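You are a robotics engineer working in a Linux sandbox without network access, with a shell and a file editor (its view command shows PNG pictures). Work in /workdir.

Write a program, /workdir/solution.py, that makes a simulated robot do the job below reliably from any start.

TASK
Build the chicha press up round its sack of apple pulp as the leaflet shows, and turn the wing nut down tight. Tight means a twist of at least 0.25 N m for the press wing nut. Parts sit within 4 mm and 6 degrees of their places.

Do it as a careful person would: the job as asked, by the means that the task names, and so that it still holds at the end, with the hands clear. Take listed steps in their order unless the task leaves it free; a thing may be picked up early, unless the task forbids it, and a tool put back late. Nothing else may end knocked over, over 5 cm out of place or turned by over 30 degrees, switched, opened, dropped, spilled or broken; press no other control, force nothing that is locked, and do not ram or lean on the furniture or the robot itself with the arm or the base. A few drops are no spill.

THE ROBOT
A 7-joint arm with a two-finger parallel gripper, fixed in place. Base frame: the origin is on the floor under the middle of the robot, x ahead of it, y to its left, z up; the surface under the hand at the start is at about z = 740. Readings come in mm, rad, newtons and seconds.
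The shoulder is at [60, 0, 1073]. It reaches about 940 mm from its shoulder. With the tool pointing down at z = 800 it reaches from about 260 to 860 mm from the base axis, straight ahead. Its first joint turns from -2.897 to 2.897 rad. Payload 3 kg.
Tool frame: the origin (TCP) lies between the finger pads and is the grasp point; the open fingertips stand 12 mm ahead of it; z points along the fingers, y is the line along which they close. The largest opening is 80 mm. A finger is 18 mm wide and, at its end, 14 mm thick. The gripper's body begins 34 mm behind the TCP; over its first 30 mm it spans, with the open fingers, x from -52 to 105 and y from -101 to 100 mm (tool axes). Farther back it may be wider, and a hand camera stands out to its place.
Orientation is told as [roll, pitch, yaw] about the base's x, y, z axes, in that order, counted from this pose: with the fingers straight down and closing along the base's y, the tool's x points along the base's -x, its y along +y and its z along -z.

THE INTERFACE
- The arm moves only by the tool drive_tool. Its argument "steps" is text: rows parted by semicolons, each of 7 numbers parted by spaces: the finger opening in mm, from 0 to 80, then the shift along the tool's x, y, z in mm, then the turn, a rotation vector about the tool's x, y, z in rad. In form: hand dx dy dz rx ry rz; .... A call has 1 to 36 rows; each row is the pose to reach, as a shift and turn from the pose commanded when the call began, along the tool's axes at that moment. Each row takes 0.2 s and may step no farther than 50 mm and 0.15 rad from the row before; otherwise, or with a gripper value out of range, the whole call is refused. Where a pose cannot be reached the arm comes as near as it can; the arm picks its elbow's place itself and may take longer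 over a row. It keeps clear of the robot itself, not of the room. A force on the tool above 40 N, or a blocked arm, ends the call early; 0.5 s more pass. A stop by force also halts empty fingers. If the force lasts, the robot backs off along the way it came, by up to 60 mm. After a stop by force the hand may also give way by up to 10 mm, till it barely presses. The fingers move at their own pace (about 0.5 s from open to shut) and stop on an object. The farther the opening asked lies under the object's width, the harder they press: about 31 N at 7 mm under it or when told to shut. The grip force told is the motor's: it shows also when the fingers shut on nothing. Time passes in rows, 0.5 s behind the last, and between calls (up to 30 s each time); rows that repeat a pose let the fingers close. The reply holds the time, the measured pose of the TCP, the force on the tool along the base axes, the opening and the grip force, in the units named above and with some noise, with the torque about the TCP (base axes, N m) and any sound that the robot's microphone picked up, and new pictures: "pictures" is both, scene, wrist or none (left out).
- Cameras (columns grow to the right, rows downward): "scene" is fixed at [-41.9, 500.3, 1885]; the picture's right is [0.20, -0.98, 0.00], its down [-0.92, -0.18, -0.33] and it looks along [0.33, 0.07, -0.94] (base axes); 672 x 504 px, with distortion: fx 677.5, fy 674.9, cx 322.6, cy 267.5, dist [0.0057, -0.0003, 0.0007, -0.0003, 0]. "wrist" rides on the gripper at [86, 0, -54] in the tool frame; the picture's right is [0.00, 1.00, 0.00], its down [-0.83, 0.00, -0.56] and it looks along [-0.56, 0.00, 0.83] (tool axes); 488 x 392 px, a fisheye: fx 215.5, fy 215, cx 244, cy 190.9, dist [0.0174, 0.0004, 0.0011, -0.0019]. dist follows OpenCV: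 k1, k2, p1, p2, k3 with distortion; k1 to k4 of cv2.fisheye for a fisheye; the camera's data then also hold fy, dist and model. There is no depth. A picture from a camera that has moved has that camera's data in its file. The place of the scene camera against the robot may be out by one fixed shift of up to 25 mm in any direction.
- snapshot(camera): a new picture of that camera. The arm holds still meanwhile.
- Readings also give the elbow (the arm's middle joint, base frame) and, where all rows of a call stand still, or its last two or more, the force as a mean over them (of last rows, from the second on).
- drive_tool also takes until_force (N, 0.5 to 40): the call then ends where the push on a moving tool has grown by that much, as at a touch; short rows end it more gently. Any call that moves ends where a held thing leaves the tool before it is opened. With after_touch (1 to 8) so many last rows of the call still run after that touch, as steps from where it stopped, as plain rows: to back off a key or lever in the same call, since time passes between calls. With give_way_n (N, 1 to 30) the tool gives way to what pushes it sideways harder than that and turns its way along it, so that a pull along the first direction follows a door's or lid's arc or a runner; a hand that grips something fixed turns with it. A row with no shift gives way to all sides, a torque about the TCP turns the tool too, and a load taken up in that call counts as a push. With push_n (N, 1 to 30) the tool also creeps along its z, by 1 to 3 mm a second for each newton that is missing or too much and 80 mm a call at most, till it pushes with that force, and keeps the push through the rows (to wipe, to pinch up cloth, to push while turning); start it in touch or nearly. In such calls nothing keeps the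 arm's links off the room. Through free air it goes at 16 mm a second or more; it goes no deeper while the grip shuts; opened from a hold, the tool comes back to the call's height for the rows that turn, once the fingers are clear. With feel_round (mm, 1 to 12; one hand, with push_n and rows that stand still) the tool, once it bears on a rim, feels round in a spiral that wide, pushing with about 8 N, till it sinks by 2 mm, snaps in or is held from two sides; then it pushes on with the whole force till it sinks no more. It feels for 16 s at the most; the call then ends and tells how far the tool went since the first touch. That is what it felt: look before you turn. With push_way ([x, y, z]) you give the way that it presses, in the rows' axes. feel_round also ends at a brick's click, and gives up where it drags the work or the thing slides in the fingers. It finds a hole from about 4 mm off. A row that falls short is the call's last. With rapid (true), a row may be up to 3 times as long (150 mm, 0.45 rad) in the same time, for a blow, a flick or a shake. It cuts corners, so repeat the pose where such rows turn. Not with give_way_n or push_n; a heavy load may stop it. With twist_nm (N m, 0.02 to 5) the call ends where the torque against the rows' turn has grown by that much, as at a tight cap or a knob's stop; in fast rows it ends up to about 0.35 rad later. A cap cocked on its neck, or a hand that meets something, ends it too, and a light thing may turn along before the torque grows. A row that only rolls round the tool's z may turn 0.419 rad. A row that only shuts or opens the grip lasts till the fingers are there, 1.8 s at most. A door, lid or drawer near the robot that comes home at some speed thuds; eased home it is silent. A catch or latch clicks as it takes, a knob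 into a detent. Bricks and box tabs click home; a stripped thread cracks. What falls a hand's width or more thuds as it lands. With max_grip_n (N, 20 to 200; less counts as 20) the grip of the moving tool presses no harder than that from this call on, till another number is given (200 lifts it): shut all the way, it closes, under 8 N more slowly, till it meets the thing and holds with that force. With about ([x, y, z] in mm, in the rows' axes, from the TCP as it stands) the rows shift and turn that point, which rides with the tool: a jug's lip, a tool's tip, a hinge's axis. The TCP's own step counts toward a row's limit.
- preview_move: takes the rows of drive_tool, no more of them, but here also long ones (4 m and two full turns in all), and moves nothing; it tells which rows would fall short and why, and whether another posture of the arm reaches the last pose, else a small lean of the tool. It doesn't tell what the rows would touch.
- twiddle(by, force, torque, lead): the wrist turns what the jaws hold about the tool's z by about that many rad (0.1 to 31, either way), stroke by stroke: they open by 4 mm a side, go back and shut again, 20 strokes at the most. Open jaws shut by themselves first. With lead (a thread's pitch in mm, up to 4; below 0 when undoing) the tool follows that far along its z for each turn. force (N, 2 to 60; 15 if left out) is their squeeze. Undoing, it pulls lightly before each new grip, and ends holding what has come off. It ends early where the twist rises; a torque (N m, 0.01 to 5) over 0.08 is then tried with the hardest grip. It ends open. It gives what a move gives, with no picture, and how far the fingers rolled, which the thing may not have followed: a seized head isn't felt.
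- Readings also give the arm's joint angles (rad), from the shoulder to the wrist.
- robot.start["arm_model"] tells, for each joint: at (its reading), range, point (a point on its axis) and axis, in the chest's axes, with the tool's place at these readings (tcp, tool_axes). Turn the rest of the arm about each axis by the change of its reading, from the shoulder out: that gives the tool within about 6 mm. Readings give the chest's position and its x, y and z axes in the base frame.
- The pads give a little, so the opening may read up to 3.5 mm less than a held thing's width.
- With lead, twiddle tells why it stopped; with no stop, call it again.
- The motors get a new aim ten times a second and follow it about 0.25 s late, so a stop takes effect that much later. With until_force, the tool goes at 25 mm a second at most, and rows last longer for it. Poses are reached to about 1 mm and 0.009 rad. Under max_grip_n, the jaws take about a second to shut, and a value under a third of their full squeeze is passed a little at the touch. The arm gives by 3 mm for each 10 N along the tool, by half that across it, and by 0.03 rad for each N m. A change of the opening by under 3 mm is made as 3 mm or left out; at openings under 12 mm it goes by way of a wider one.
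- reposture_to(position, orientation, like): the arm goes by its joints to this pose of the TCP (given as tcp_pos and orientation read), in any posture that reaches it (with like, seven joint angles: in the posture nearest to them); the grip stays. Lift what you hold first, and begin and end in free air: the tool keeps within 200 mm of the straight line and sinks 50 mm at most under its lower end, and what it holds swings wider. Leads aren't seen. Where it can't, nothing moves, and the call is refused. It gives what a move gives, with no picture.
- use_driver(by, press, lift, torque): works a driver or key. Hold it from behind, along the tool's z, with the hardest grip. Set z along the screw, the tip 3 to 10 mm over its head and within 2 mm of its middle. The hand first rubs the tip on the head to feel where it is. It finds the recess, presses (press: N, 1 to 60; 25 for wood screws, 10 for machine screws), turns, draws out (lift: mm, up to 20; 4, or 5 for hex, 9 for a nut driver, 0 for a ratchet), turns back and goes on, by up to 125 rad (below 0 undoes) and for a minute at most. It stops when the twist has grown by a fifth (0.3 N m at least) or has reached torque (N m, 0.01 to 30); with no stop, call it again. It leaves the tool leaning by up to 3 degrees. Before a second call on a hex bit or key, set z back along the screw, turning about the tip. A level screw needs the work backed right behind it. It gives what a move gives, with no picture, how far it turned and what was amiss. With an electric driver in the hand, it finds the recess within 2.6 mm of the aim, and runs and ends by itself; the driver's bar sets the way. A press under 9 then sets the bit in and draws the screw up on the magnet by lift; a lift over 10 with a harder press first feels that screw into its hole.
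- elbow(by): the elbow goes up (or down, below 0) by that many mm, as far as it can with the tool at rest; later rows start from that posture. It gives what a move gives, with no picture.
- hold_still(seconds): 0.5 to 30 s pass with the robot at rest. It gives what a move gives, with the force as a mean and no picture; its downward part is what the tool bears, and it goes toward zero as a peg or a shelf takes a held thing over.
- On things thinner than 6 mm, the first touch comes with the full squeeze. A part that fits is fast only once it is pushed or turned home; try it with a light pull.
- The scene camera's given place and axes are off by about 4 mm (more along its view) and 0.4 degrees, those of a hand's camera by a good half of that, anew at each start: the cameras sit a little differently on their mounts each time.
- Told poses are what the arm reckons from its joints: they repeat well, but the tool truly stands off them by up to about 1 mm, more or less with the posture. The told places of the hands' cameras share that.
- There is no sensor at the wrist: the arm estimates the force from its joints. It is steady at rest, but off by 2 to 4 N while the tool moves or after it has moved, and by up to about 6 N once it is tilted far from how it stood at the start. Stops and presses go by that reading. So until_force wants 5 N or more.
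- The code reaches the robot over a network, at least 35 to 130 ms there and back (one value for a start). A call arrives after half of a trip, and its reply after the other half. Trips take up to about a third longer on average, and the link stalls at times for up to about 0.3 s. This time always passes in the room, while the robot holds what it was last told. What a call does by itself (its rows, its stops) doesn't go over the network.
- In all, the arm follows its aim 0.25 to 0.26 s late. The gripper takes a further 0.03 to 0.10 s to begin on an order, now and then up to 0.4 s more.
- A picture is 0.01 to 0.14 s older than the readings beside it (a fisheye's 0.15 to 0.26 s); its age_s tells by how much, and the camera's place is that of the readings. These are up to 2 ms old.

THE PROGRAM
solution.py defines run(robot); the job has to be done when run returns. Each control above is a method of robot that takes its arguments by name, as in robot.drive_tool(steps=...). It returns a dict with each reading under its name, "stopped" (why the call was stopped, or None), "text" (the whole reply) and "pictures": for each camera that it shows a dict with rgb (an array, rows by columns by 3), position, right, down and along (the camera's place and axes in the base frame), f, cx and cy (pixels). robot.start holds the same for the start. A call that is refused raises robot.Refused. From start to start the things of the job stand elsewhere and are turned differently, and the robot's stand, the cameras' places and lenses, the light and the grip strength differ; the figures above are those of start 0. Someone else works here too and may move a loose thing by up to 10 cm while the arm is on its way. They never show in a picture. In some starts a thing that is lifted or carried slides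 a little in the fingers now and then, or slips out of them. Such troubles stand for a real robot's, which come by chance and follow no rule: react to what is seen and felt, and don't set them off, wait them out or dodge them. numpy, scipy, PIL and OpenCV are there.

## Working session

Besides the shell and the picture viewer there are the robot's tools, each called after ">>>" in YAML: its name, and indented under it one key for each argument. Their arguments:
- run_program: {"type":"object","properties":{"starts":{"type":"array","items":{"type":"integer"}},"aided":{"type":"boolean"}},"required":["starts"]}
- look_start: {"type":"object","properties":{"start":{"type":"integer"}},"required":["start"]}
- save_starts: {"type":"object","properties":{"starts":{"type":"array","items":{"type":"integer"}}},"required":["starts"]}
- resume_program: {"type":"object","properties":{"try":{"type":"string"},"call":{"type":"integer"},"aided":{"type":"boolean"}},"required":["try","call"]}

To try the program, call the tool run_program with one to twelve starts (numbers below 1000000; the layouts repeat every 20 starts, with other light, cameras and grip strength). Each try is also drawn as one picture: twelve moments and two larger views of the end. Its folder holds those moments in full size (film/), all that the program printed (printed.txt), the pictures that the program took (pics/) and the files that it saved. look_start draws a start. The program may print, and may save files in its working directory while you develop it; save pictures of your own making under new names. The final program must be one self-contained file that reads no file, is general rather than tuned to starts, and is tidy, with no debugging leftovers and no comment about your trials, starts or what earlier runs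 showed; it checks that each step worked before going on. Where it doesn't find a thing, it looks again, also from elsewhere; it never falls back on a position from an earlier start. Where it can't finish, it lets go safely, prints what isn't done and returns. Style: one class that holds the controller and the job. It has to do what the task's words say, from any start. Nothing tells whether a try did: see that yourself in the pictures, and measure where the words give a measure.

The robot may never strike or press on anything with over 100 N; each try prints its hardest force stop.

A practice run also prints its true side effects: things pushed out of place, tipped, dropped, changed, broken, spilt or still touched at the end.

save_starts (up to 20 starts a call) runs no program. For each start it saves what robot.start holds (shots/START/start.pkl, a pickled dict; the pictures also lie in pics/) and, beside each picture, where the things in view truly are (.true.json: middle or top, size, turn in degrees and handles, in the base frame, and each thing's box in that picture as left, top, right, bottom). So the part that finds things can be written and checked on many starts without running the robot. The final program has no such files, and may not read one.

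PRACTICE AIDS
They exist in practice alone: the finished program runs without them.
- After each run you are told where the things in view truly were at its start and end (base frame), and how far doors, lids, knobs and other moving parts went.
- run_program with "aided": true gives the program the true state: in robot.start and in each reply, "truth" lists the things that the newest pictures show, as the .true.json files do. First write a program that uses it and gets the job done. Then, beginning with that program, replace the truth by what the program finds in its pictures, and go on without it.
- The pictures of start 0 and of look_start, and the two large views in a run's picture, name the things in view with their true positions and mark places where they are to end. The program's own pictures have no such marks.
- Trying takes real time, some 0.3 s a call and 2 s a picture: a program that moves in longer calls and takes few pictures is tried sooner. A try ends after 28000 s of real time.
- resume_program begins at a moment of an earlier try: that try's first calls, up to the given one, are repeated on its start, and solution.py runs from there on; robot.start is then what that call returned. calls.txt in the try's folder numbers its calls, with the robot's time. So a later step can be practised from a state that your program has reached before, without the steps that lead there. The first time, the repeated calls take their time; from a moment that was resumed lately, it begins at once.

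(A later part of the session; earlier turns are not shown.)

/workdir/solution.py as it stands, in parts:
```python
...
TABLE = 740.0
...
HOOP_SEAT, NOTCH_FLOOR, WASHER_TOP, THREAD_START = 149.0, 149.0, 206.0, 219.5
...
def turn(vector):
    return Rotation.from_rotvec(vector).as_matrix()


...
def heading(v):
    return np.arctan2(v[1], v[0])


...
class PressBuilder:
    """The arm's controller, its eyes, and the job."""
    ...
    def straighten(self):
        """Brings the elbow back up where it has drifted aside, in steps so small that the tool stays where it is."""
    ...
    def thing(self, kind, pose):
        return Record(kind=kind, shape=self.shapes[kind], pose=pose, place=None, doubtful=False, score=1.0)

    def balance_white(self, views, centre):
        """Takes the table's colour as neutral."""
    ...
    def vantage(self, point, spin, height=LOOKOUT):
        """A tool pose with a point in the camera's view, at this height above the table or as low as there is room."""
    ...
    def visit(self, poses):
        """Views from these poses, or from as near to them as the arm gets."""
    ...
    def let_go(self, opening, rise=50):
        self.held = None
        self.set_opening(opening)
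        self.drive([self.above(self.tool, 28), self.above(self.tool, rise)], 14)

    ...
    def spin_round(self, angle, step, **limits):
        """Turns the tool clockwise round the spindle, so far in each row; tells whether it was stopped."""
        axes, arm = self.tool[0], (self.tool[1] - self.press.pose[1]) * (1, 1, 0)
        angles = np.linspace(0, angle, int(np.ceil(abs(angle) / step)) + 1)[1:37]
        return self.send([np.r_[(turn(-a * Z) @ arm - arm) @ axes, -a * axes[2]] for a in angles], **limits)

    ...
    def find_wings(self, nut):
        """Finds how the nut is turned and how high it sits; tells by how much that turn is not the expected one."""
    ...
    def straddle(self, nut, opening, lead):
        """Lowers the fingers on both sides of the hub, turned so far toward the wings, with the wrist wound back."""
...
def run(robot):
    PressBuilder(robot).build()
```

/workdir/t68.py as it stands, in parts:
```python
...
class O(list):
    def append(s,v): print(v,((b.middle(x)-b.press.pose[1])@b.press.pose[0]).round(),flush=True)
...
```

```bash
cd /workdir && grep -n "def " solution.py | sed -n 1,200p
```

```text
77:def turn(vector):
81:def turn_vector(matrix):
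85:def unit(v):
89:def heading(v):
93:def wrap(angle, low=-np.pi):
97:def compose(a, b):
101:def inverse(a):
105:def shifted(pose, by):
109:def angle_between(axes, other):
113:def solve(rows, offsets, weights, reach, prior, moved):
122:def camera_pose(picture):
127:def solid(low, high, radius=np.inf, bore=0.0, axes=np.eye(3), at=(0, 0, 0)):
133:def tube(radius, bottom, top, bore=0.0, **placing):
137:def gap_to(s, points):
148:def ray_to(s, origin, rays):
164:def between(a, b, step):
171:def line(a, b, face, other, step, smooth=0.0):
177:def turned_rows(rows, axes):
183:def outline(s, step):
212:def shape(solids, colour, step, period=np.pi, rests=(np.eye(3),), lines=(), unseen=(), mirror=None):
217:    def outside(points):
234:def press_shape():
247:def shapes():
270:def pinches(centre, closing, up, width, half, leans, anchors, backs, flips=(1,), cost=0.0):
285:def both_ways(*degrees):
289:def grasps():
329:def corners(solids):
334:def hand_solids(opening):
349:    def __init__(self, robot):
369:    def note(self, reply):
376:    def set_tool(self, pose):
381:    def send(self, rows, **limits):
385:    def drive(self, poses, pace=45.0, **limits):
404:    def settle(self, pose, tolerance=0.6):
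417:    def set_opening(self, width):
421:    def look(self):
427:    def posture(self, axes, points, easy_reach=685):
429:        def dot(a, b):
432:        def mix(a, b, angle):
468:    def to_polar(self, pose, roll=None):
477:    def from_polar(self, polar):
483:    def cloud(self, without=()):
490:    def arm_gap(balls, cloud, radius=68):
495:    def sway_gap(self, pose, cloud):
500:    def room(self, pose, opening, cloud):
511:    def free_gap(self, pose, cloud):
521:    def clearance(form, pose, cloud):
526:    def within_reach(self, polar, least=222, most=708):
536:    def sweep(first, last):
543:    def skirt(self, path):
554:    def route(self, goal):
556:        def gap(pose):
577:    def reposture(self, pose, joints):
582:    def straighten(self):
591:    def travel(self, goal, opening=None):
604:    def make_view(self, picture, tool=None):
620:    def aim(self, views):
628:    def update_view(self, view):
649:    def tints(view):
654:    def project(view, points):
668:    def pixel_index(view, pixels):
674:    def depths(view, rays, things):
686:    def hidden(self, view, points, things):
691:    def rays(view, pixels):
698:    def shade(self, views):
706:    def nearest_views(self, views, point, count):
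711:    def colour_share(self, views, points, colour, fresh=False):
727:    def edge_samples(self, view, edges, axes, origins):
741:    def edge_match(self, view, pixels, normals):
747:    def rate_poses(self, kind, axes, origins, views, samples):
764:    def visible_edges(self, view, thing):
770:    def match(self, thing, views):
787:    def find_edges(view, pixels, normals, reach):
802:    def finger_edges(self, view):
809:    def edge_equations(self, view, samples, reach, pivot):
821:    def fit(self, thing, views, slack=FLAT, reaches=(4, 3, 2, 1.5, 1.5), frame=None):
833:    def hunt(self, thing, views, slack, frame=None):
845:    def fit_mount(self, views):
863:    def calibrate(self, views):
874:    def thing(self, kind, pose):
877:    def balance_white(self, views, centre):
887:    def grid(centre, radius, step):
895:    def spot_press(self, views, cells):
906:    def find_press(self, views, guess):
923:    def loose_colour(self, views, colour, centre, radius, heights, step=5):
935:    def colour_rating(self, kind, axes, origins, views):
940:    def resting_poses(self, kind, rest, views, centre, radius):
957:    def edge_votes(self, view, colour):
971:    def loose_edges(self, views, colour, centre, radius):
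996:    def strewn_poses(self, kind, views, centre, radius):
1011:    def improve(self, kind, axes, origins, views, slack, count):
1016:        def rate(samples):
1020:        def distinct(scores, number):
1047:    def overlaps(self, thing):
1058:    def shows_through(self, thing, views):
1067:    def rating(self, thing, views):
1072:    def finds(self, kind, views, centre, radius, rest):
1087:    def search(self, ways, views, centre, radius, guesses=(), sure=0.4):
1103:    def mistrust(self, thing):
1108:    def exposure(self, thing, views):
1112:    def is_real(self, thing, views):
1118:    def refit(self, thing, views):
1135:    def lay_down(self, thing, views):
1145:    def middle(thing):
1148:    def missing(self, kind):
1152:    def lay_out(self):
1154:        def place(kind, angle, at, outward, way, leeway, drops=(0,)):
1168:    def reach_table(self, kind, options, poses, levelling=0.0):
1194:    def above(pose, rise):
1199:    def tightness(self, pose, opening, cloud, ease=0.0):
1211:    def blindness(self, tool, part, pose):
1217:    def wariness(self, tool):
1221:    def best_stance(self, part, table, index, cloud, spreads, drops, limit, ease=0.0):
1243:    def plans(self, part, places, levelling=0.0):
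1267:    def stance_with_held(self, place):
1274:    def points_on(self, thing):
1277:    def from_press(self, points):
1280:    def lying_on(self, part):
1290:    def comfort(self, points, cloud):
1298:    def open_spots(self, part):
1314:    def on_table(part, spot, turns):
1319:    def stands(self, part):
1323:    def parkings(self, part, place, rests=None):
1337:    def tippings(self, part, tilts=(20, 40, 55, 70, 90, 120, 150, 180)):
1345:    def helps(self, part, pose, place):
1355:    def moves(self, parts, place):
1368:    def pushes(self, part):
1386:    def behind(self, part, axes, direction, high):
1396:    def on_top(self, part, axes, aside):
1402:    def shove_with(self, part, shift, cloud, angles, contact, limit):
1428:    def shove_for(self, part, shift):
1447:    def plan_shove(self, part, place):
1459:    def vantage(self, point, spin, height=LOOKOUT):
1470:    def visit(self, poses):
1479:    def circle(self, point, count, height=LOOKOUT):
1485:    def locate_press(self):
1506:    def round_press(self):
1512:    def tour(self, twist):
1515:    def take_stock(self, views, leniency=0.0):
1527:    def clear_doubts(self, leniency=0.0):
1532:    def inspect(self, point, radius, leniency=0.0):
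1534:        def distance(thing):
1553:    def unexplained(self, views):
1569:    def from_edge(self, points):
1573:    def hazard(self, points):
1578:    def review(self, views, point, radius):
1588:    def is_gone(self, thing, views):
1596:    def knows(self, thing):
1599:    def forget(self, thing):
1602:    def loose_parts(self, kind=None):
1607:    def overturned(thing):
1610:    def lies_flat(self, thing):
1616:    def track(self, part, views):
1626:    def pick(self, plan):
1645:    def lift(self, pose):
1656:    def way_out(self, pose):
1660:        def gap(shift):
1667:    def way_in(self, pose):
1672:        def is_free(shift):
1679:    def grip(self, part, pose, width):
1688:    def let_go(self, opening, rise=50):
1693:    def carry(self, poses, pace, **limits):
1697:    def still_holds(self):
1700:    def check_hold(self):
1719:    def swung_poses(self, part, views):
1728:    def tool_for(self, place, end, offset, rise, aside=0):
1732:    def insert(self, place, end):
1755:    def put(self, place):
1771:    def find_again(self, part, shift=0):
1777:    def set_aside(self, place):
1783:    def shove(self, plan):
1802:    def back_off(self):
1808:    def seat_of(self, part, place):
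1817:    def misfit(self, part, place):
1824:    def shows(self, part, views):
1827:    def seems_seated(self, part, views, tolerance):
1834:    def is_pinned(self, part):
1839:    def placed_parts(self, views):
1843:    def unseated(self, views, tolerance):
1846:    def press_views(self):
1849:    def examine(self, places, views):
1862:    def place_of(self, part):
1867:    def survey_press(self):
1882:    def check_seats(self, newest):
1892:    def centre(self, part, views, beyond):
1908:    def nudge_hoop(self, hoop, out, distance):
1920:    def shift_home(self, part):
1938:    def spin_round(self, angle, step, **limits):
1944:    def turn_nut(self):
1948:    def find_wings(self, nut):
1962:    def straddle(self, nut, opening, lead):
1971:    def run_down(self, nut):
1979:    def push_wings(self, nut):
1990:    def tighten(self, nut):
2010:    def open_places(self):
2013:    def look_for(self, kind):
2023:    def strays(self):
2027:    def candidates(self, place):
2029:        def rank(part):
2035:    def neighbours(self, parts):
```

```bash
cd /workdir && sed -n 1,76p solution.py && sed -n 345,425p solution.py && sed -n 1935,2143p solution.py
```

```text
"""Builds the chicha press: staves, hoop, half plates, blocks, washer and wing nut.

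Parts are found by fitting their shapes to the edges in the hand camera's pictures.
Every grasp and path is checked against those shapes before the arm takes it.
Units are mm, rad and N; a pose is a pair (rotation matrix, position).
"""
import contextlib
import dataclasses
import functools
import itertools
from types import SimpleNamespace as Record

import cv2
import numpy as np
from scipy.spatial import cKDTree
from scipy.spatial.transform import Rotation

X, Y, Z = np.eye(3)
DOWN = np.diag([-1.0, 1.0, -1.0])       # the tool's axes at orientation zero
TABLE = 740.0
TIP = 12.3                              # fingertips ahead of the TCP
SIGHT = np.array([-0.85, 0.0, 0.53])    # from the hand camera to the pads, in the tool's axes
UPPER_ARM, FOREARM, WRIST_OFFSET, HAND_LENGTH = 326.6, 392.8, 88.0, 207.0
UPPER_ARM_KINK, FOREARM_KINK = 0.255, 0.212
NEUTRAL, WOOD, BROWN, RED = range(4)    # colour classes

# The ends of the edges that the hand camera sees on a finger, in the tool's axes from the pad's face.
FINGER_EDGES = [((6.7, 9.5, 9.3), (6.8, 0, 9)), ((6.8, 10.1, 8.3), (7.4, 10, -4.8)), ((6, 9.1, -6.4), (-7, 8.2, -7.3)),
                ((-8, 6.9, -7.7), (-8.2, 0, -7.5)), ((7.2, 15, 7.9), (7.2, 15.2, -5)),
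                ((7.4, 16.3, -7), (8.6, 26.1, -23.4)), ((-8.4, 8, -9.3), (-9.9, 13.7, -18.1))]

# The press, from the table up; its x axis points along the spout.
POCKET_RADIUS, POCKET_FLOOR, POCKET_MOUTH = 63.5, 50.0, 71.0
SACK_TOP, SPINDLE_TOP = 126.0, 230.0
STAVE_LENGTH = 115.0
HOOP_SEAT, NOTCH_FLOOR, WASHER_TOP, THREAD_START = 149.0, 149.0, 206.0, 219.5
TWIST = 0.8                             # N m on the nut: what is asked, and a margin for the reading's error

STOCK = dict(leaflet=1, rack=2, stave=10, block=2, plate=2, nut=1, hoop=1, washer=1)
PLAY = dict(hoop=2.8, plate=1.5, block=1.5)     # by this factor a part may be farther off sideways till it is centred
FAR = 5000
LOOKOUT = 310.0                         # a height above the table that clears all things
WORK_AREA = (250, 600)                  # how far the table reaches in front of the press, and beside it
REACH = 840                             # how far from the shoulder a part that lies flat can be taken
MARGIN = 120                            # parts are best kept so far inside the work area and the reach
AWKWARD = 14                            # the cost from which a part is better set down and taken anew
# How far a pose may be off: shifts along x, y, z, then turns about them.
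FLAT = np.array([10, 10, 0, 0, 0, 0.2])
FREE = np.array([4, 4, 4, 0.08, 0.08, 0.08])
MOUNT = np.array([2, 2, 4, 0.004, 0.004, 0.004])
IN_HAND = np.array([1.5, 0.3, 1.5, 0.02, 0.04, 0.02])


class Trouble(Exception):
    """A step did not go as it should."""


class Failure(Exception):
    """The job can't be finished."""


@dataclasses.dataclass(eq=False)
class Place:
    """Somewhere to put a part."""
    kind: str
    poses: list                         # any of these will do
    way: list                           # the way in, as (offset outward, rise)
    leeway: float                       # the height from which the part finds its seat alone
    outward: tuple = (1.0, 0.0, 0.0)
    drops: tuple = (0,)                 # heights at which the fingers may let go
    spreads: tuple = (5,)               # how far they may open there
    limit: float = AWKWARD              # the highest cost of a plan that leads here
    tilted: bool = False
    tries: int = 0



class PressBuilder:
    """The arm's controller, its eyes, and the job."""

    def __init__(self, robot):
        self.robot = robot
        self.setbacks = Trouble, robot.Refused, ValueError, LookupError     # the last two: nothing to fit or plan with
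        self.shapes, self.grasps = shapes(), grasps()
        self.things, self.seen_on_table, self.places = [], [], []
        self.mishaps = []               # tool poses at which something went wrong
        self.nooks = []                 # spots from which a part had to be pushed
        self.jams = []                  # spots and directions in which a part would not be pushed
        self.phantoms = []              # parts that were not there when the hand came for them
        self.held = self.press = None
        self.mount, self.white = np.zeros(6), np.zeros(2)
        self.random = np.random.default_rng(0)
        self.note(robot.start)
        self.asked = min(self.opening, 80.0)
        self.lens = compose(inverse(self.tool), camera_pose(robot.start['pictures']['wrist']))
        self.shoulder = np.add(robot.start['chest position'], robot.start['arm_model']['point'][0])
        self.roll_range = robot.start['arm_model']['range'][6]

    # ------------------------------------------------------------------ moving

    def note(self, reply):
        """Takes in a reply's readings and tells whether the call was stopped."""
        axes = Rotation.from_euler('xyz', reply['orientation']).as_matrix() @ DOWN
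        self.set_tool((axes, np.array(reply['tcp_pos'], float)))
        self.opening, self.joints, self.reply = reply['grip_width'], np.array(reply['joint angles']), reply
        return bool(reply['stopped'])

    def set_tool(self, pose):
        self.tool = pose
        if self.held:
            self.held.part.pose = compose(pose, self.held.pose)

    def send(self, rows, **limits):
        steps = ';'.join(' '.join(f'{v:.4f}' for v in (self.asked, *row)) for row in rows)
        return self.note(self.robot.drive_tool(steps=steps, **limits))

    def drive(self, poses, pace=45.0, **limits):
        """Takes the tool through poses at a pace in mm per row; tells whether it was stopped."""
        path, last = [], self.tool
        for pose in poses:
            shift, spin = pose[1] - last[1], turn_vector(pose[0] @ last[0].T)
            count = max(1, int(np.ceil(max(np.linalg.norm(shift) / pace, np.linalg.norm(spin) / 0.125))))
            path += [(turn(spin * k / count) @ last[0], last[1] + shift * k / count) for k in range(1, count + 1)]
            last = pose
        while path:
            local = [compose(inverse(self.tool), pose) for pose in path[:36]]
            rows = list(itertools.takewhile(lambda row: np.linalg.norm(row[3:]) < 1.8,
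                                            (np.r_[shift, turn_vector(axes)] for axes, shift in local)))
            if not rows or np.linalg.norm(rows[0][:3]) > 50 or np.linalg.norm(rows[0][3:]) > 0.15:
                raise Trouble('the arm does not follow its path')
            if self.send(rows, **limits):
                return True
            path = path[len(rows):]
        return False

    def settle(self, pose, tolerance=0.6):
        """Corrects the tool's pose till the foot of the held part, or the TCP, is where it should be."""
        point = np.zeros(3)
        if self.held:
            cloud = self.held.part.shape.cloud @ self.held.pose[0].T + self.held.pose[1]
            heights = cloud @ pose[0][2]
            point = cloud[heights < heights.min() + 3].mean(0)
        for _ in range(2):
            error = (self.tool[0] - pose[0]) @ point + self.tool[1] - pose[1]
            if np.linalg.norm(error * (1, 1, 0.5)) < tolerance:
                break
            self.drive([pose, pose], 10)

    def set_opening(self, width):
        self.asked = float(np.clip(width, 0, 80))
        self.send([np.zeros(6)] * 2)

    def look(self):
        """A new view from the hand camera."""
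        picture = self.robot.snapshot(camera='wrist')['pictures']['wrist']
        self.set_tool(compose(camera_pose(picture), inverse(self.lens)))
        return self.make_view(picture, self.tool)

    # ------------------------------------------------------------------ the wing nut

    def spin_round(self, angle, step, **limits):
        """Turns the tool clockwise round the spindle, so far in each row; tells whether it was stopped."""
        axes, arm = self.tool[0], (self.tool[1] - self.press.pose[1]) * (1, 1, 0)
        angles = np.linspace(0, angle, int(np.ceil(abs(angle) / step)) + 1)[1:37]
        return self.send([np.r_[(turn(-a * Z) @ arm - arm) @ axes, -a * axes[2]] for a in angles], **limits)

    def turn_nut(self):
        """Turns the held nut, with a light push, as far as the wrist goes; tells whether it met resistance."""
        return self.spin_round(max(self.roll_range[1] - 1.05 - self.joints[6], 0.5), 0.12, push_n=6, twist_nm=0.3)

    def find_wings(self, nut):
        """Finds how the nut is turned and how high it sits; tells by how much that turn is not the expected one."""
        views, expected = [self.look()], heading(nut.pose[0][:, 0])
        origin = np.r_[self.press.pose[1][:2], nut.pose[1][2]]
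        tries = []
        for angle in expected + np.linspace(-np.pi / 2, np.pi / 2, 49):
            nut.pose = turn(angle * Z), origin
            tries.append((self.rating(nut, views), angle))
        nut.pose = turn(max(tries)[1] * Z), origin
        self.fit(nut, views, np.array([0, 0, 2, 0, 0, 0.2]))
        if self.match(nut, views).edges < 0.3:
            raise Trouble('the wing nut does not show on the spindle')
        return abs(wrap(heading(nut.pose[0][:, 0]) - expected))

    def straddle(self, nut, opening, lead):
        """Lowers the fingers on both sides of the hub, turned so far toward the wings, with the wrist wound back."""
        azimuth = heading(nut.pose[1] - self.shoulder)
        pose = turn((azimuth + (heading(nut.pose[0][:, 0]) - lead - azimuth) % np.pi) * Z) @ DOWN, nut.pose[1] + 18 * Z
        self.travel(shifted(pose, 30 * Z), opening)
        if self.drive([pose, pose], 6, until_force=7):
            raise Trouble('the fingers met the wings of the nut')
        self.settle(pose)

    def run_down(self, nut):
        """Gives the nut a stroke by its hub, which slips in the fingers before it can be overdone."""
        self.straddle(nut, 50, 0)
        self.grip(nut, compose(inverse(self.tool), nut.pose), 36)
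        resisted = self.turn_nut()
        self.let_go(50, 36)
        return resisted

    def push_wings(self, nut):
        """Pushes the wings round with open fingers, in small steps; tells whether the nut took the full twist."""
        self.straddle(nut, 70, 0.95)
        idle, twists = self.reply['wrist_torque'][2], [0.0, 0.0]
        while min(twists[-2:]) < TWIST and len(twists) < 40 and self.joints[6] < self.roll_range[1] - 0.5:
            self.spin_round(0.04, 0.02)
            twists.append(self.reply['wrist_torque'][2] - idle)
        self.spin_round(-0.15, 0.04)
        self.let_go(70, 36)
        return min(twists[-2:]) >= TWIST

    def tighten(self, nut):
        """Runs the nut down till its strokes stall on the washer, and then turns it tight."""
        stalls, resisted = 0, False
        for _ in range(40):
            try:
                stalls = stalls + 1 if self.find_wings(nut) > 0.3 or resisted else 0
                if stalls and nut.pose[1][2] < TABLE + WASHER_TOP + min(3 + 1.5 * stalls, 7.5):
                    if self.push_wings(nut):
                        return
                    self.find_wings(nut)
                resisted = self.run_down(nut)
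            except self.setbacks as trouble:
                print(f'Trying again: {trouble}.')
                self.let_go(max(self.asked, 50))
                self.visit([self.vantage(nut.pose[1], self.random.uniform(-1, 2.5), 270)])
                self.straighten()
        raise Failure('the wing nut does not get tight')

    # ------------------------------------------------------------------ the job

    def open_places(self):
        return [place for place in self.places if not any(thing.place is place for thing in self.things)]

    def look_for(self, kind):
        """Searches table and press for what is missing of a kind: once, or from ever new sides if there is no other."""
        for leniency in (0, 0.03, 0.06, 0.09, 0.12)[:1 if self.loose_parts(kind) else None]:
            if self.missing(kind):
                self.take_stock(self.tour(self.random.uniform(-1.5, 1.5)), leniency)
            if self.missing(kind):
                self.survey_press()
        if self.missing(kind) and not self.loose_parts(kind):
            raise Failure(f'a {kind} is nowhere to be found')

    def strays(self):
        """The loose parts that lie on the press and in the way."""
        return [part for part in self.loose_parts() if (self.from_press(self.points_on(part)) < 78).any()]

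    def candidates(self, place):
        """The parts to move next: those in the way on the press, else those of the place's kind."""
        def rank(part):
            return not self.stands(part), self.from_press(self.middle(part))
        parts = sorted(self.loose_parts(place.kind), key=rank)
        return self.strays() or [part for part in parts if not self.lying_on(part)] or [
            other for part in parts for other in self.lying_on(part)]

    def neighbours(self, parts):
        """The other loose parts near these, the nearest first."""
        def distance(other):
            return min(np.linalg.norm(self.middle(other) - self.middle(part)) for part in parts)
        return sorted((other for other in self.loose_parts() if 0 < distance(other) < 170), key=distance)

    def attempt(self, place):
        """Brings a part to a place, or at least to where it is easier to take."""
        sideways = turn(self.posture(*self.tool).joints[0] * Z) @ Y
        if abs((self.reply['elbow'] - self.shoulder) @ sideways) > 60 or abs(self.joints[2]) > 1.8:
            self.rest_arm()
        self.clear_doubts()
        self.look_for(place.kind)
        if place not in self.open_places()[:1]:
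            return
        parts = self.candidates(place)
        plan = next(self.moves(parts, place), None)
        if plan is None:
            shove = next(filter(None, (self.plan_shove(part, place) for part in parts)), None)
            if not shove or not shove.frees and place.tries % 2:
                plan = next(self.moves(self.neighbours(parts), place), None)
            if shove and not plan:
                return self.shove(shove)
        if plan is None:
            self.jams.clear()
            raise Trouble(f'the {parts[0].kind} can be neither taken nor pushed free')
        self.pick(plan)
        if not self.put(plan.place):
            self.set_aside(place)
        elif plan.place is place:
            plan.part.place = place
            self.check_seats(plan.part)

    def recover(self, place):
        """After a mishap, gets the hand free and empty, and takes stock again."""
        point = np.r_[self.tool[1][:2], TABLE + 30]
        self.mishaps.append(self.tool)
        if self.held and not self.still_holds():
            self.forget(self.held.part)
            self.held = None
        self.back_off()
        if self.held:
            self.set_aside(place)
        self.rest_arm()
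        if self.from_press(point) < 170:
            self.survey_press()
        self.inspect(point, 220)

    def rest_arm(self):
        """Gives the arm its usual posture, high above the table; by its joints where the tool can't lead it there."""
        goal = self.vantage(self.tool[1], np.clip(self.to_polar(self.tool, self.joints[6])[5], -1.5, 3))
        try:
            self.travel(goal)
        except Trouble:
            self.drive([shifted(self.tool, (TABLE + LOOKOUT + 90 - self.tool[1][2]) * Z)], 14)
            if self.tool[1][2] < TABLE + LOOKOUT:
                raise
            self.reposture(shifted(goal, 90 * Z), self.posture(*shifted(goal, 90 * Z)).joints)
        self.straighten()

    def assemble(self):
        """Fills the places in their order, whatever comes in between, till the nut is on its thread; gives the nut."""
        upset = False
        while self.places[-1] in self.open_places():
            place = self.open_places()[0]
            if place.tries == 40:
                raise Failure(f'a {place.kind} could not be put in its place')
            place.limit = AWKWARD + (0 if place.kind == 'nut' else 2 * place.tries)
            place.tries += 1
            try:
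                (self.recover if upset else self.attempt)(place)
                upset = False
            except self.setbacks as trouble:
                print(f'Trying again: {trouble}.')
                upset = True
        return next(part for part in self.things if part.place is self.places[-1])

    def withdraw(self):
        """Sets down what is still held, and takes the hand clear."""
        if self.held and self.still_holds():
            with contextlib.suppress(*self.setbacks):
                self.back_off()
                self.set_aside(self.open_places()[0])
        if self.held:
            self.drive([shifted(self.tool, (TABLE - self.tool[1][2]) * Z)], 5, until_force=7)
            self.let_go(self.opening + 10)
        if self.tool[1][2] < TABLE + LOOKOUT - 5:
            self.back_off()

    def build(self):
        try:
            views = self.locate_press() + self.tour(0.5)
            self.calibrate(views)
            self.take_stock(views)
            self.places = self.lay_out()
            self.tighten(self.assemble())
        except (Failure, *self.setbacks) as trouble:
            left = ', '.join(place.kind for place in self.open_places()) if self.places else 'all'
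            print(f'Giving up: {trouble}.\nNot done: the wing nut is not tight. Parts not in place: {left or "none"}.')
        else:
            amiss = {thing.kind for thing in self.open_places() + self.unseated(self.press_views(), 1)} - {'nut'}
            verdict = f'Not in place: {", ".join(amiss)}' if amiss else 'All parts are in place'
            print(f'The wing nut is tight. {verdict}.')
        with contextlib.suppress(*self.setbacks):
            self.withdraw()


def run(robot):
    PressBuilder(robot).build()
```

```bash
cd /workdir && sed -n 600,648p solution.py && sed -n 870,922p solution.py && sed -n 1455,1512p solution.py && sed -n 1686,1693p solution.py && ls runs/041_start567812 && ls runs/041_start567812/pics | tail -5
```

```text
        if stopped or np.linalg.norm(self.tool[1] - goal[1]) > 8 or angle_between(self.tool[0], goal[0]) > 0.08:
            raise Trouble(f'the arm did not get to its goal ({self.reply["stopped"]})')
    # ------------------------------------------------------------------ pictures

    def make_view(self, picture, tool=None):
        """A picture made ready for fitting: colour classes and the directions of its edges."""
        rgb = np.asarray(picture['rgb'], np.uint8)
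        view = Record(told=camera_pose(picture), rgb=rgb, tool=tool,
                      focal=np.array([picture['f'], picture.get('fy', picture['f'])]), opening=self.opening,
                      centre=np.array([picture['cx'], picture['cy']]), dist=np.array(picture.get('dist', [0] * 5)),
                      fisheye=picture.get('model') == 'fisheye')
        soft = np.log(cv2.GaussianBlur(rgb.astype(np.float32), (0, 0), 0.7) + 12)
        dx, dy = (cv2.Sobel(soft, cv2.CV_32F, *d, scale=0.125) for d in ((1, 0), (0, 1)))
        tensor = cv2.GaussianBlur(np.dstack([(dx * dx - dy * dy).sum(2), 2 * (dx * dy).sum(2),
                                             (dx * dx + dy * dy).sum(2)]), (0, 0), 0.8)
        view.depth = np.broadcast_to(np.uint16(FAR), rgb.shape[:2])
        view.flow = (127 * tensor[..., :2] / (tensor[..., 2:] + 0.035 ** 2)).astype(np.int8)
        self.update_view(view)
        return view

    def aim(self, views):
        """Corrects the told poses of the hand camera by its calibration."""
        for view in views:
            view.axes, view.position = view.told[0].T, view.told[1]
            if view.tool is not None:
                view.position = view.position + self.mount[:3] @ view.axes
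                view.axes = turn(self.mount[3:]).T @ view.axes

    def update_view(self, view):
        """Applies the camera's calibration and white balance, and masks the hand."""
        self.aim([view])
        tint = self.tints(view) - self.white
        chroma = tint.sum(2)
        hue = tint[..., 1] / np.maximum(chroma, 1e-3)
        view.colours = (np.select([hue > 0.5, hue > 0.2], [WOOD, BROWN], RED) * (chroma > 0.27)).astype(np.uint8)
        view.blind = np.zeros(chroma.shape, np.uint8)
        if view.tool is not None:
            rows, columns = np.indices(chroma.shape)
            view.blind[np.hypot(columns - view.centre[0], rows - view.centre[1]) > 236] = 1
            for s in hand_solids(view.opening)[:6]:
                points = corners([solid(s.low - 0.5, s.high + 0.5)])
                pixels = self.project(view, points @ view.tool[0].T + view.tool[1])
                cv2.fillConvexPoly(view.blind, cv2.convexHull(np.rint(pixels).astype(np.int32)), 1)
            body = np.c_[np.full(15, 19.0), np.linspace(-101, 101, 15), np.full(15, -32.0)]
            rim = np.vstack([self.project(view, body @ view.tool[0].T + view.tool[1]), [[600, 500], [-100, 500]]])
            cv2.fillPoly(view.blind, [np.rint(rim).astype(np.int32)], 1)
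        view.blind[:2] = view.blind[-2:] = view.blind[:, :2] = view.blind[:, -2:] = 1

    @staticmethod
        self.mount, self.press.pose = max(tries)[2:]
        for view in views:
            self.update_view(view)

    def thing(self, kind, pose):
        return Record(kind=kind, shape=self.shapes[kind], pose=pose, place=None, doubtful=False, score=1.0)

    def balance_white(self, views, centre):
        """Takes the table's colour as neutral."""
        points = self.grid(centre, 250, 10) + TABLE * Z
        tints = np.vstack([self.tints(v)[self.pixel_index(v, self.project(v, points))][
            v.blind[self.pixel_index(v, self.project(v, points))] == 0] for v in views])
        self.white = np.median(tints[tints.sum(1) < np.percentile(tints.sum(1), 20) + 0.12], 0)
        for view in views:
            self.update_view(view)

    @staticmethod
    def grid(centre, radius, step):
        """Points at height zero that cover a disc."""
        ticks = np.arange(-(radius // step), radius // step + 1) * step
        offsets = np.array([(x, y, 0.0) for x in ticks for y in ticks if x * x + y * y <= radius * radius])
        return offsets + np.array([centre[0], centre[1], 0.0])

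    # ------------------------------------------------------------------ finding things

    def spot_press(self, views, cells):
        """The likeliest of these places for the red pan with its sack, and how well it fits."""
        cells = cells[self.colour_share(views, cells + SACK_TOP * Z, WOOD) > 0.3]
        if not len(cells):
            return 0.0, None
        ring = turn(np.outer(np.arange(16) * np.pi / 8, Z)) @ X
        pan, sack, beyond = (self.colour_share(views, cells[:, None] + radius * ring + height * Z, colour).mean(1)
                             for radius, height, colour in ((92, 62, RED), (36, SACK_TOP, WOOD), (118, 68, RED)))
        scores = (pan - beyond) * sack
        return scores.max(), cells[scores > scores.max() - 0.03].mean(0)

    def find_press(self, views, guess):
        score, origin = self.spot_press(views, self.grid(guess, 200, 6) + TABLE * Z)
        if score < 0.25:
            return None
        views = self.nearest_views(views, origin + SACK_TOP * Z, 8)
        press = self.thing('press', (np.eye(3), origin))
        spins = turn(np.outer(np.radians(np.arange(0, 360, 1.5)), Z))
        feet = np.array([turn(a * Z) @ (r, y, h) for a, h in zip(np.radians([60, 180, 300, 0]), (6, 6, 6, 48))
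                         for r in (112, 120) for y in (-8, 8)])
        for reaches in ((6, 4, 3), (3, 2, 1.5)):
            self.fit(press, views, FLAT * [1, 1, 0, 0, 0, 0], reaches)
            scores = self.rate_poses('press', spins, np.tile(press.pose[1], (len(spins), 1)), views, 600)
            scores += 0.3 * self.colour_share(views, feet @ spins.transpose(0, 2, 1) + press.pose[1], RED).mean(1)
            press.pose = spins[scores.argmax()], press.pose[1]
        self.fit(press, views, FLAT, (2, 1.5))
        return press if self.match(press, views).edges > 0.3 else None

        return first

    # ------------------------------------------------------------------ looking round

    def vantage(self, point, spin, height=LOOKOUT):
        """A tool pose with a point in the camera's view, at this height above the table or as low as there is room."""
        facing, cloud = turn((heading(point - self.shoulder) + spin) * Z), self.cloud()
        for level in TABLE + np.r_[np.arange(height, LOOKOUT, 25), LOOKOUT]:
            ahead = self.lens[1][0] - 0.45 * (level - self.lens[1][2] - point[2])
            pose = facing @ DOWN, np.r_[point[:2], level] + ahead * facing[:, 0]
            pose = self.within_reach(self.to_polar(pose, -spin), 300, 670)
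            if min(self.room(pose, 80, cloud)) > 20:
                break
        return pose

    def visit(self, poses):
        """Views from these poses, or from as near to them as the arm gets."""
        views = []
        for pose in poses:
            with contextlib.suppress(Trouble):
                self.travel(pose, 80)
            views.append(self.look())
        return views

    def circle(self, point, count, height=LOOKOUT):
        """Views of a point from all sides."""
        spins = np.linspace(-1.6, 3.1, count) + self.random.uniform(-0.2, 0.2)
        spins = spins if self.joints[6] > -0.8 else spins[::-1]
        return self.visit([self.vantage(point, spin, height) for spin in spins])

    def locate_press(self):
        """Finds the press, and gives the views that show it."""
        pictures = self.robot.start['pictures']
        views = [self.make_view(pictures['wrist'], self.tool), self.make_view(pictures['scene'])]
        self.balance_white(views[:1], self.tool[1])
        cells = self.grid(self.shoulder, 900, 10) + TABLE * Z
        hints = sorted((self.spot_press([view], cells) for view in views), key=lambda hint: -hint[0])
        ring = [np.r_[self.shoulder[:2], TABLE] + turn(azimuth * Z) @ X * 500 for azimuth in (0, 0.7, 1.4, -0.7, -1.4)]
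        for point in [point for score, point in hints if score > 0] + ring:
            views = self.visit([self.vantage(point, 0)])
            self.balance_white(views, point)
            score, point = self.spot_press(views, self.grid(point, 400, 8) + TABLE * Z)
            if score > 0.25:
                views += self.circle(point + 80 * Z, 6)
                self.balance_white(views, point)
                self.press = self.find_press(views, point)
                if self.press:
                    self.things.append(self.press)
                    return views
        raise Failure('the press was not found')

    def round_press(self):
        """Points just above the table, on a way round the press."""
        side = [(-120, 230), (-120, 430), (130, 430), (150, 230)]
        spots = [*side, (190, 0), *((x, -y) for x, y in side[::-1])]
        return np.c_[spots, np.full(len(spots), 30)] @ self.press.pose[0].T + self.press.pose[1]

    def tour(self, twist):
        self.held = Record(part=part, pose=pose, width=width)

    def let_go(self, opening, rise=50):
        self.held = None
        self.set_opening(opening)
        self.drive([self.above(self.tool, 28), self.above(self.tool, rise)], 14)

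    def carry(self, poses, pace, **limits):
calls.txt
film
film.png
pics
printed.txt
solution.py
763_wrist.png
765_wrist.json
765_wrist.png
767_wrist.json
767_wrist.png
```

```bash
cd /workdir && python - <<'EOF'
src = open('final_v1.py').read()
head = src[:src.index('def run(robot):')]
diag = '''def run(robot):
    b = PressBuilder(robot)
    b.press = b.thing('press', (np.eye(3), np.array([396.0, 424.0, TABLE])))
    b.things.append(b.press)
    nut = b.thing('nut', (turn(np.radians(-130) * Z), np.array([396.0, 424.0, TABLE + WASHER_TOP])))
    b.things.append(nut)
    views = b.visit([b.vantage(nut.pose[1], 0.5, 300)])
    b.balance_white(views, nut.pose[1])
    b.straighten()
    b.find_wings(nut)
    print('nut before', np.degrees(heading(nut.pose[0][:, 0])), nut.pose[1])
    b.straddle(nut, 70, 0.95)
    idle = b.reply['wrist_torque'][2]
    start = heading(b.tool[0][:, 0])
    twists = [0.0, 0.0]
    while min(twists[-2:]) < 0.5 and len(twists) < 60:
        b.spin_round(0.02, 0.01)
        twists.append(b.reply['wrist_torque'][2] - idle)
        print(f'{np.degrees(heading(b.tool[0][:, 0]) - start):7.1f} deg  twist {twists[-1]:.3f}')
    b.spin_round(-0.15, 0.04)
    b.let_go(70, 36)
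    b.find_wings(nut)
    print('nut after', np.degrees(heading(nut.pose[0][:, 0])), nut.pose[1])
'''
open('solution.py', 'w').write(head + diag)
EOF
python -m py_compile solution.py && echo ok
```

```text
ok
```

>>> resume_program:
  try: "041_start567812"
  call: 712

```text
start 567812: the program ran to its end; ended at 1575 s after 22 calls; force stops 1, the hardest at 40 N; side effects: none; picture: runs/042_start567812/film.png
truly, at the start (base frame, mm): oak stave middle [85.0, 628.0, 797.0], turned 130.0 degrees; oak stave middle [175.0, 330.0, 797.0], turned 45.0 degrees; oak stave middle [238.0, 350.0, 797.0], turned 59.0 degrees; oak stave middle [63.0, 448.0, 797.0], turned 55.0 degrees; oak stave middle [392.0, 568.0, 797.0], turned 174.0 degrees; oak stave middle [199.0, 423.0, 797.0], turned 88.0 degrees; oak stave middle [254.0, 769.0, 797.0], turned -144.0 degrees; oak stave middle [338.0, 552.0, 797.0], turned 138.0 degrees; oak stave middle [233.0, 454.0, 797.0], turned 105.0 degrees; oak stave middle [23.0, 525.0, 797.0], turned 79.0 degrees; iron hoop middle [722.0, 220.0, 749.0], turned 42.0 degrees; half plate middle [396.0, 254.0, 755.0], turned 163.0 degrees; press block middle [566.0, 450.0, 762.0], turned -139.0 degrees; half plate middle [603.0, 31.0, 755.0], turned -28.0 degrees; press block middle [485.0, 346.0, 762.0], turned -48.0 degrees; thrust washer middle [453.0, 135.0, 746.0], turned 76.0 degrees
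truly, at the end (base frame, mm): oak stave middle [386.0, 361.0, 847.0], turned 171.0 degrees; oak stave middle [442.0, 470.0, 848.0], turned 135.0 degrees; oak stave middle [351.0, 379.0, 847.0], turned -44.0 degrees; oak stave middle [459.0, 434.0, 847.0], turned -81.0 degrees; oak stave middle [425.0, 368.0, 847.0], turned -153.0 degrees; oak stave middle [405.0, 487.0, 847.0], turned -10.0 degrees; oak stave middle [452.0, 395.0, 847.0], turned 63.0 degrees; iron hoop middle [397.0, 425.0, 899.0], turned 24.0 degrees; half plate middle [376.0, 405.0, 880.0], turned 135.0 degrees; press block middle [380.0, 439.0, 911.0], turned -45.0 degrees; half plate middle [416.0, 445.0, 880.0], turned -45.0 degrees; press block middle [411.0, 410.0, 911.0], turned -45.0 degrees; thrust washer middle [396.0, 425.0, 940.0], turned 86.0 degrees; press wing nut middle [396.0, 424.0, 960.0], turned -131.0 degrees; stave rack middle [233.0, 545.0, 753.0], turned -45.0 degrees; stave rack middle [169.0, 608.0, 753.0], turned -45.0 degrees
nut before -131.3880753718758 [396.         424.         947.72337615]
   -1.0 deg  twist -0.010
   -2.6 deg  twist -0.010
   -3.4 deg  twist 0.050
   -4.4 deg  twist 0.070
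   -5.8 deg  twist 0.080
   -6.9 deg  twist 0.030
   -8.1 deg  twist 0.080
   -9.0 deg  twist 0.110
  -10.2 deg  twist 0.030
  -11.0 deg  twist 0.320
  -11.3 deg  twist 0.650
  -11.9 deg  twist 1.040
nut after -129.19458878383057 [396.         424.         945.97525733]
```

```bash
cd /workdir && cp final_v1.py solution.py && md5sum solution.py && python -m py_compile solution.py && echo compiled && grep -nE "open\(|pickle|truth|imwrite|np\.save|np\.load" solution.py; for d in runs/038_* runs/039_* runs/041_*; do cmp -s $d/solution.py solution.py && s=same || s=DIFF; echo "$d $s | $(tail -1 $d/printed.txt) | retries $(grep -c 'Trying again' $d/printed.txt)"; done; echo; cat runs/038_*/printed.txt runs/039_*/printed.txt runs/041_*/printed.txt | grep 'Trying again' | sort | uniq -c | sort -rn
```

```text
9c67b8caca6b1f9b784b4234bc830c30  solution.py
compiled
runs/038_start200 same | The wing nut is tight. All parts are in place. | retries 1
runs/038_start204 same | The wing nut is tight. All parts are in place. | retries 2
runs/038_start207 same | The wing nut is tight. All parts are in place. | retries 0
runs/038_start208 same | The wing nut is tight. All parts are in place. | retries 4
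runs/038_start210 same | The wing nut is tight. All parts are in place. | retries 1
runs/038_start211 same | The wing nut is tight. All parts are in place. | retries 2
runs/038_start212 same | The wing nut is tight. All parts are in place. | retries 0
runs/038_start213 same | The wing nut is tight. All parts are in place. | retries 1
runs/038_start214 same | The wing nut is tight. All parts are in place. | retries 1
runs/038_start216 same | The wing nut is tight. All parts are in place. | retries 1
runs/038_start217 same | The wing nut is tight. All parts are in place. | retries 1
runs/038_start219 same | The wing nut is tight. All parts are in place. | retries 0
runs/039_start301 same | The wing nut is tight. All parts are in place. | retries 2
runs/039_start302 same | The wing nut is tight. All parts are in place. | retries 1
runs/039_start303 same | The wing nut is tight. All parts are in place. | retries 1
runs/039_start305 same | The wing nut is tight. All parts are in place. | retries 0
runs/039_start306 same | The wing nut is tight. All parts are in place. | retries 0
runs/039_start309 same | The wing nut is tight. All parts are in place. | retries 1
runs/039_start315 same | The wing nut is tight. All parts are in place. | retries 0
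runs/039_start318 same | The wing nut is tight. All parts are in place. | retries 0
runs/039_start328 same | The wing nut is tight. All parts are in place. | retries 1
runs/039_start333 same | The wing nut is tight. All parts are in place. | retries 5
runs/039_start334 same | The wing nut is tight. All parts are in place. | retries 2
runs/039_start340 same | The wing nut is tight. All parts are in place. | retries 0
runs/041_start11200 same | The wing nut is tight. All parts are in place. | retries 0
runs/041_start120402 same | The wing nut is tight. All parts are in place. | retries 0
runs/041_start23005 same | The wing nut is tight. All parts are in place. | retries 1
runs/041_start345619 same | The wing nut is tight. All parts are in place. | retries 0
runs/041_start40810 same | The wing nut is tight. All parts are in place. | retries 1
runs/041_start5013 same | The wing nut is tight. All parts are in place. | retries 1
runs/041_start567812 same | The wing nut is tight. All parts are in place. | retries 2
runs/041_start61708 same | The wing nut is tight. All parts are in place. | retries 0
runs/041_start7414 same | The wing nut is tight. All parts are in place. | retries 1
runs/041_start88211 same | The wing nut is tight. All parts are in place. | retries 0
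runs/041_start900013 same | The wing nut is tight. All parts are in place. | retries 2
runs/041_start9109 same | The wing nut is tight. All parts are in place. | retries 0

      4 Trying again: the stave did not get through (stopped in row 4: the held thing left the tool; the commanded pose is now the measured one).
      4 Trying again: the plate is not where it was.
      3 Trying again: the fingers did not close on the stave.
      2 Trying again: the hoop is not where it was.
      2 Trying again: the arm did not get to its goal (stopped in row 8: the held thing left the tool; the commanded pose is now the measured one).
      2 Trying again: the arm did not get to its goal (None).
      1 Trying again: the washer is not where it was.
      1 Trying again: the stave did not get through (stopped in row 3: the held thing left the tool; the commanded pose is now the measured one).
      1 Trying again: the plate did not get through (stopped in row 3: the force on the tool passed its limit at 40 N (the readings are from after the stop); the commanded pose is now the measured one).
      1 Trying again: the nut is not where it was.
      1 Trying again: the nut did not get through (stopped in row 5: the held thing left the tool; the commanded pose is now the measured one).
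      1 Trying again: the fingers met something on their way to the washer.
      1 Trying again: the fingers met something on their way to the block.
      1 Trying again: the fingers did not close on the plate.
      1 Trying again: the block is not where it was.
      1 Trying again: the block did not get through (stopped in row 5: the held thing left the tool; the commanded pose is now the measured one).
      1 Trying again: the arm did not get to its goal (stopped in row 9: the held thing left the tool; the commanded pose is now the measured one).
      1 Trying again: the arm did not get to its goal (stopped in row 7: the held thing left the tool; the commanded pose is now the measured one).
      1 Trying again: the arm did not get to its goal (stopped in row 5: the held thing left the tool; the commanded pose is now the measured one).
      1 Trying again: the arm did not get to its goal (stopped in row 24: the held thing left the tool; the commanded pose is now the measured one).
      1 Trying again: the arm did not get to its goal (stopped in row 18: the held thing left the tool; the commanded pose is now the measured one).
      1 Trying again: the arm did not get to its goal (stopped in row 16: the held thing left the tool; the commanded pose is now the measured one).
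      1 Trying again: the arm did not get to its goal (stopped in row 10: the held thing left the tool; the commanded pose is now the measured one).
      1 Trying again: a stave does not sit in its place.
```

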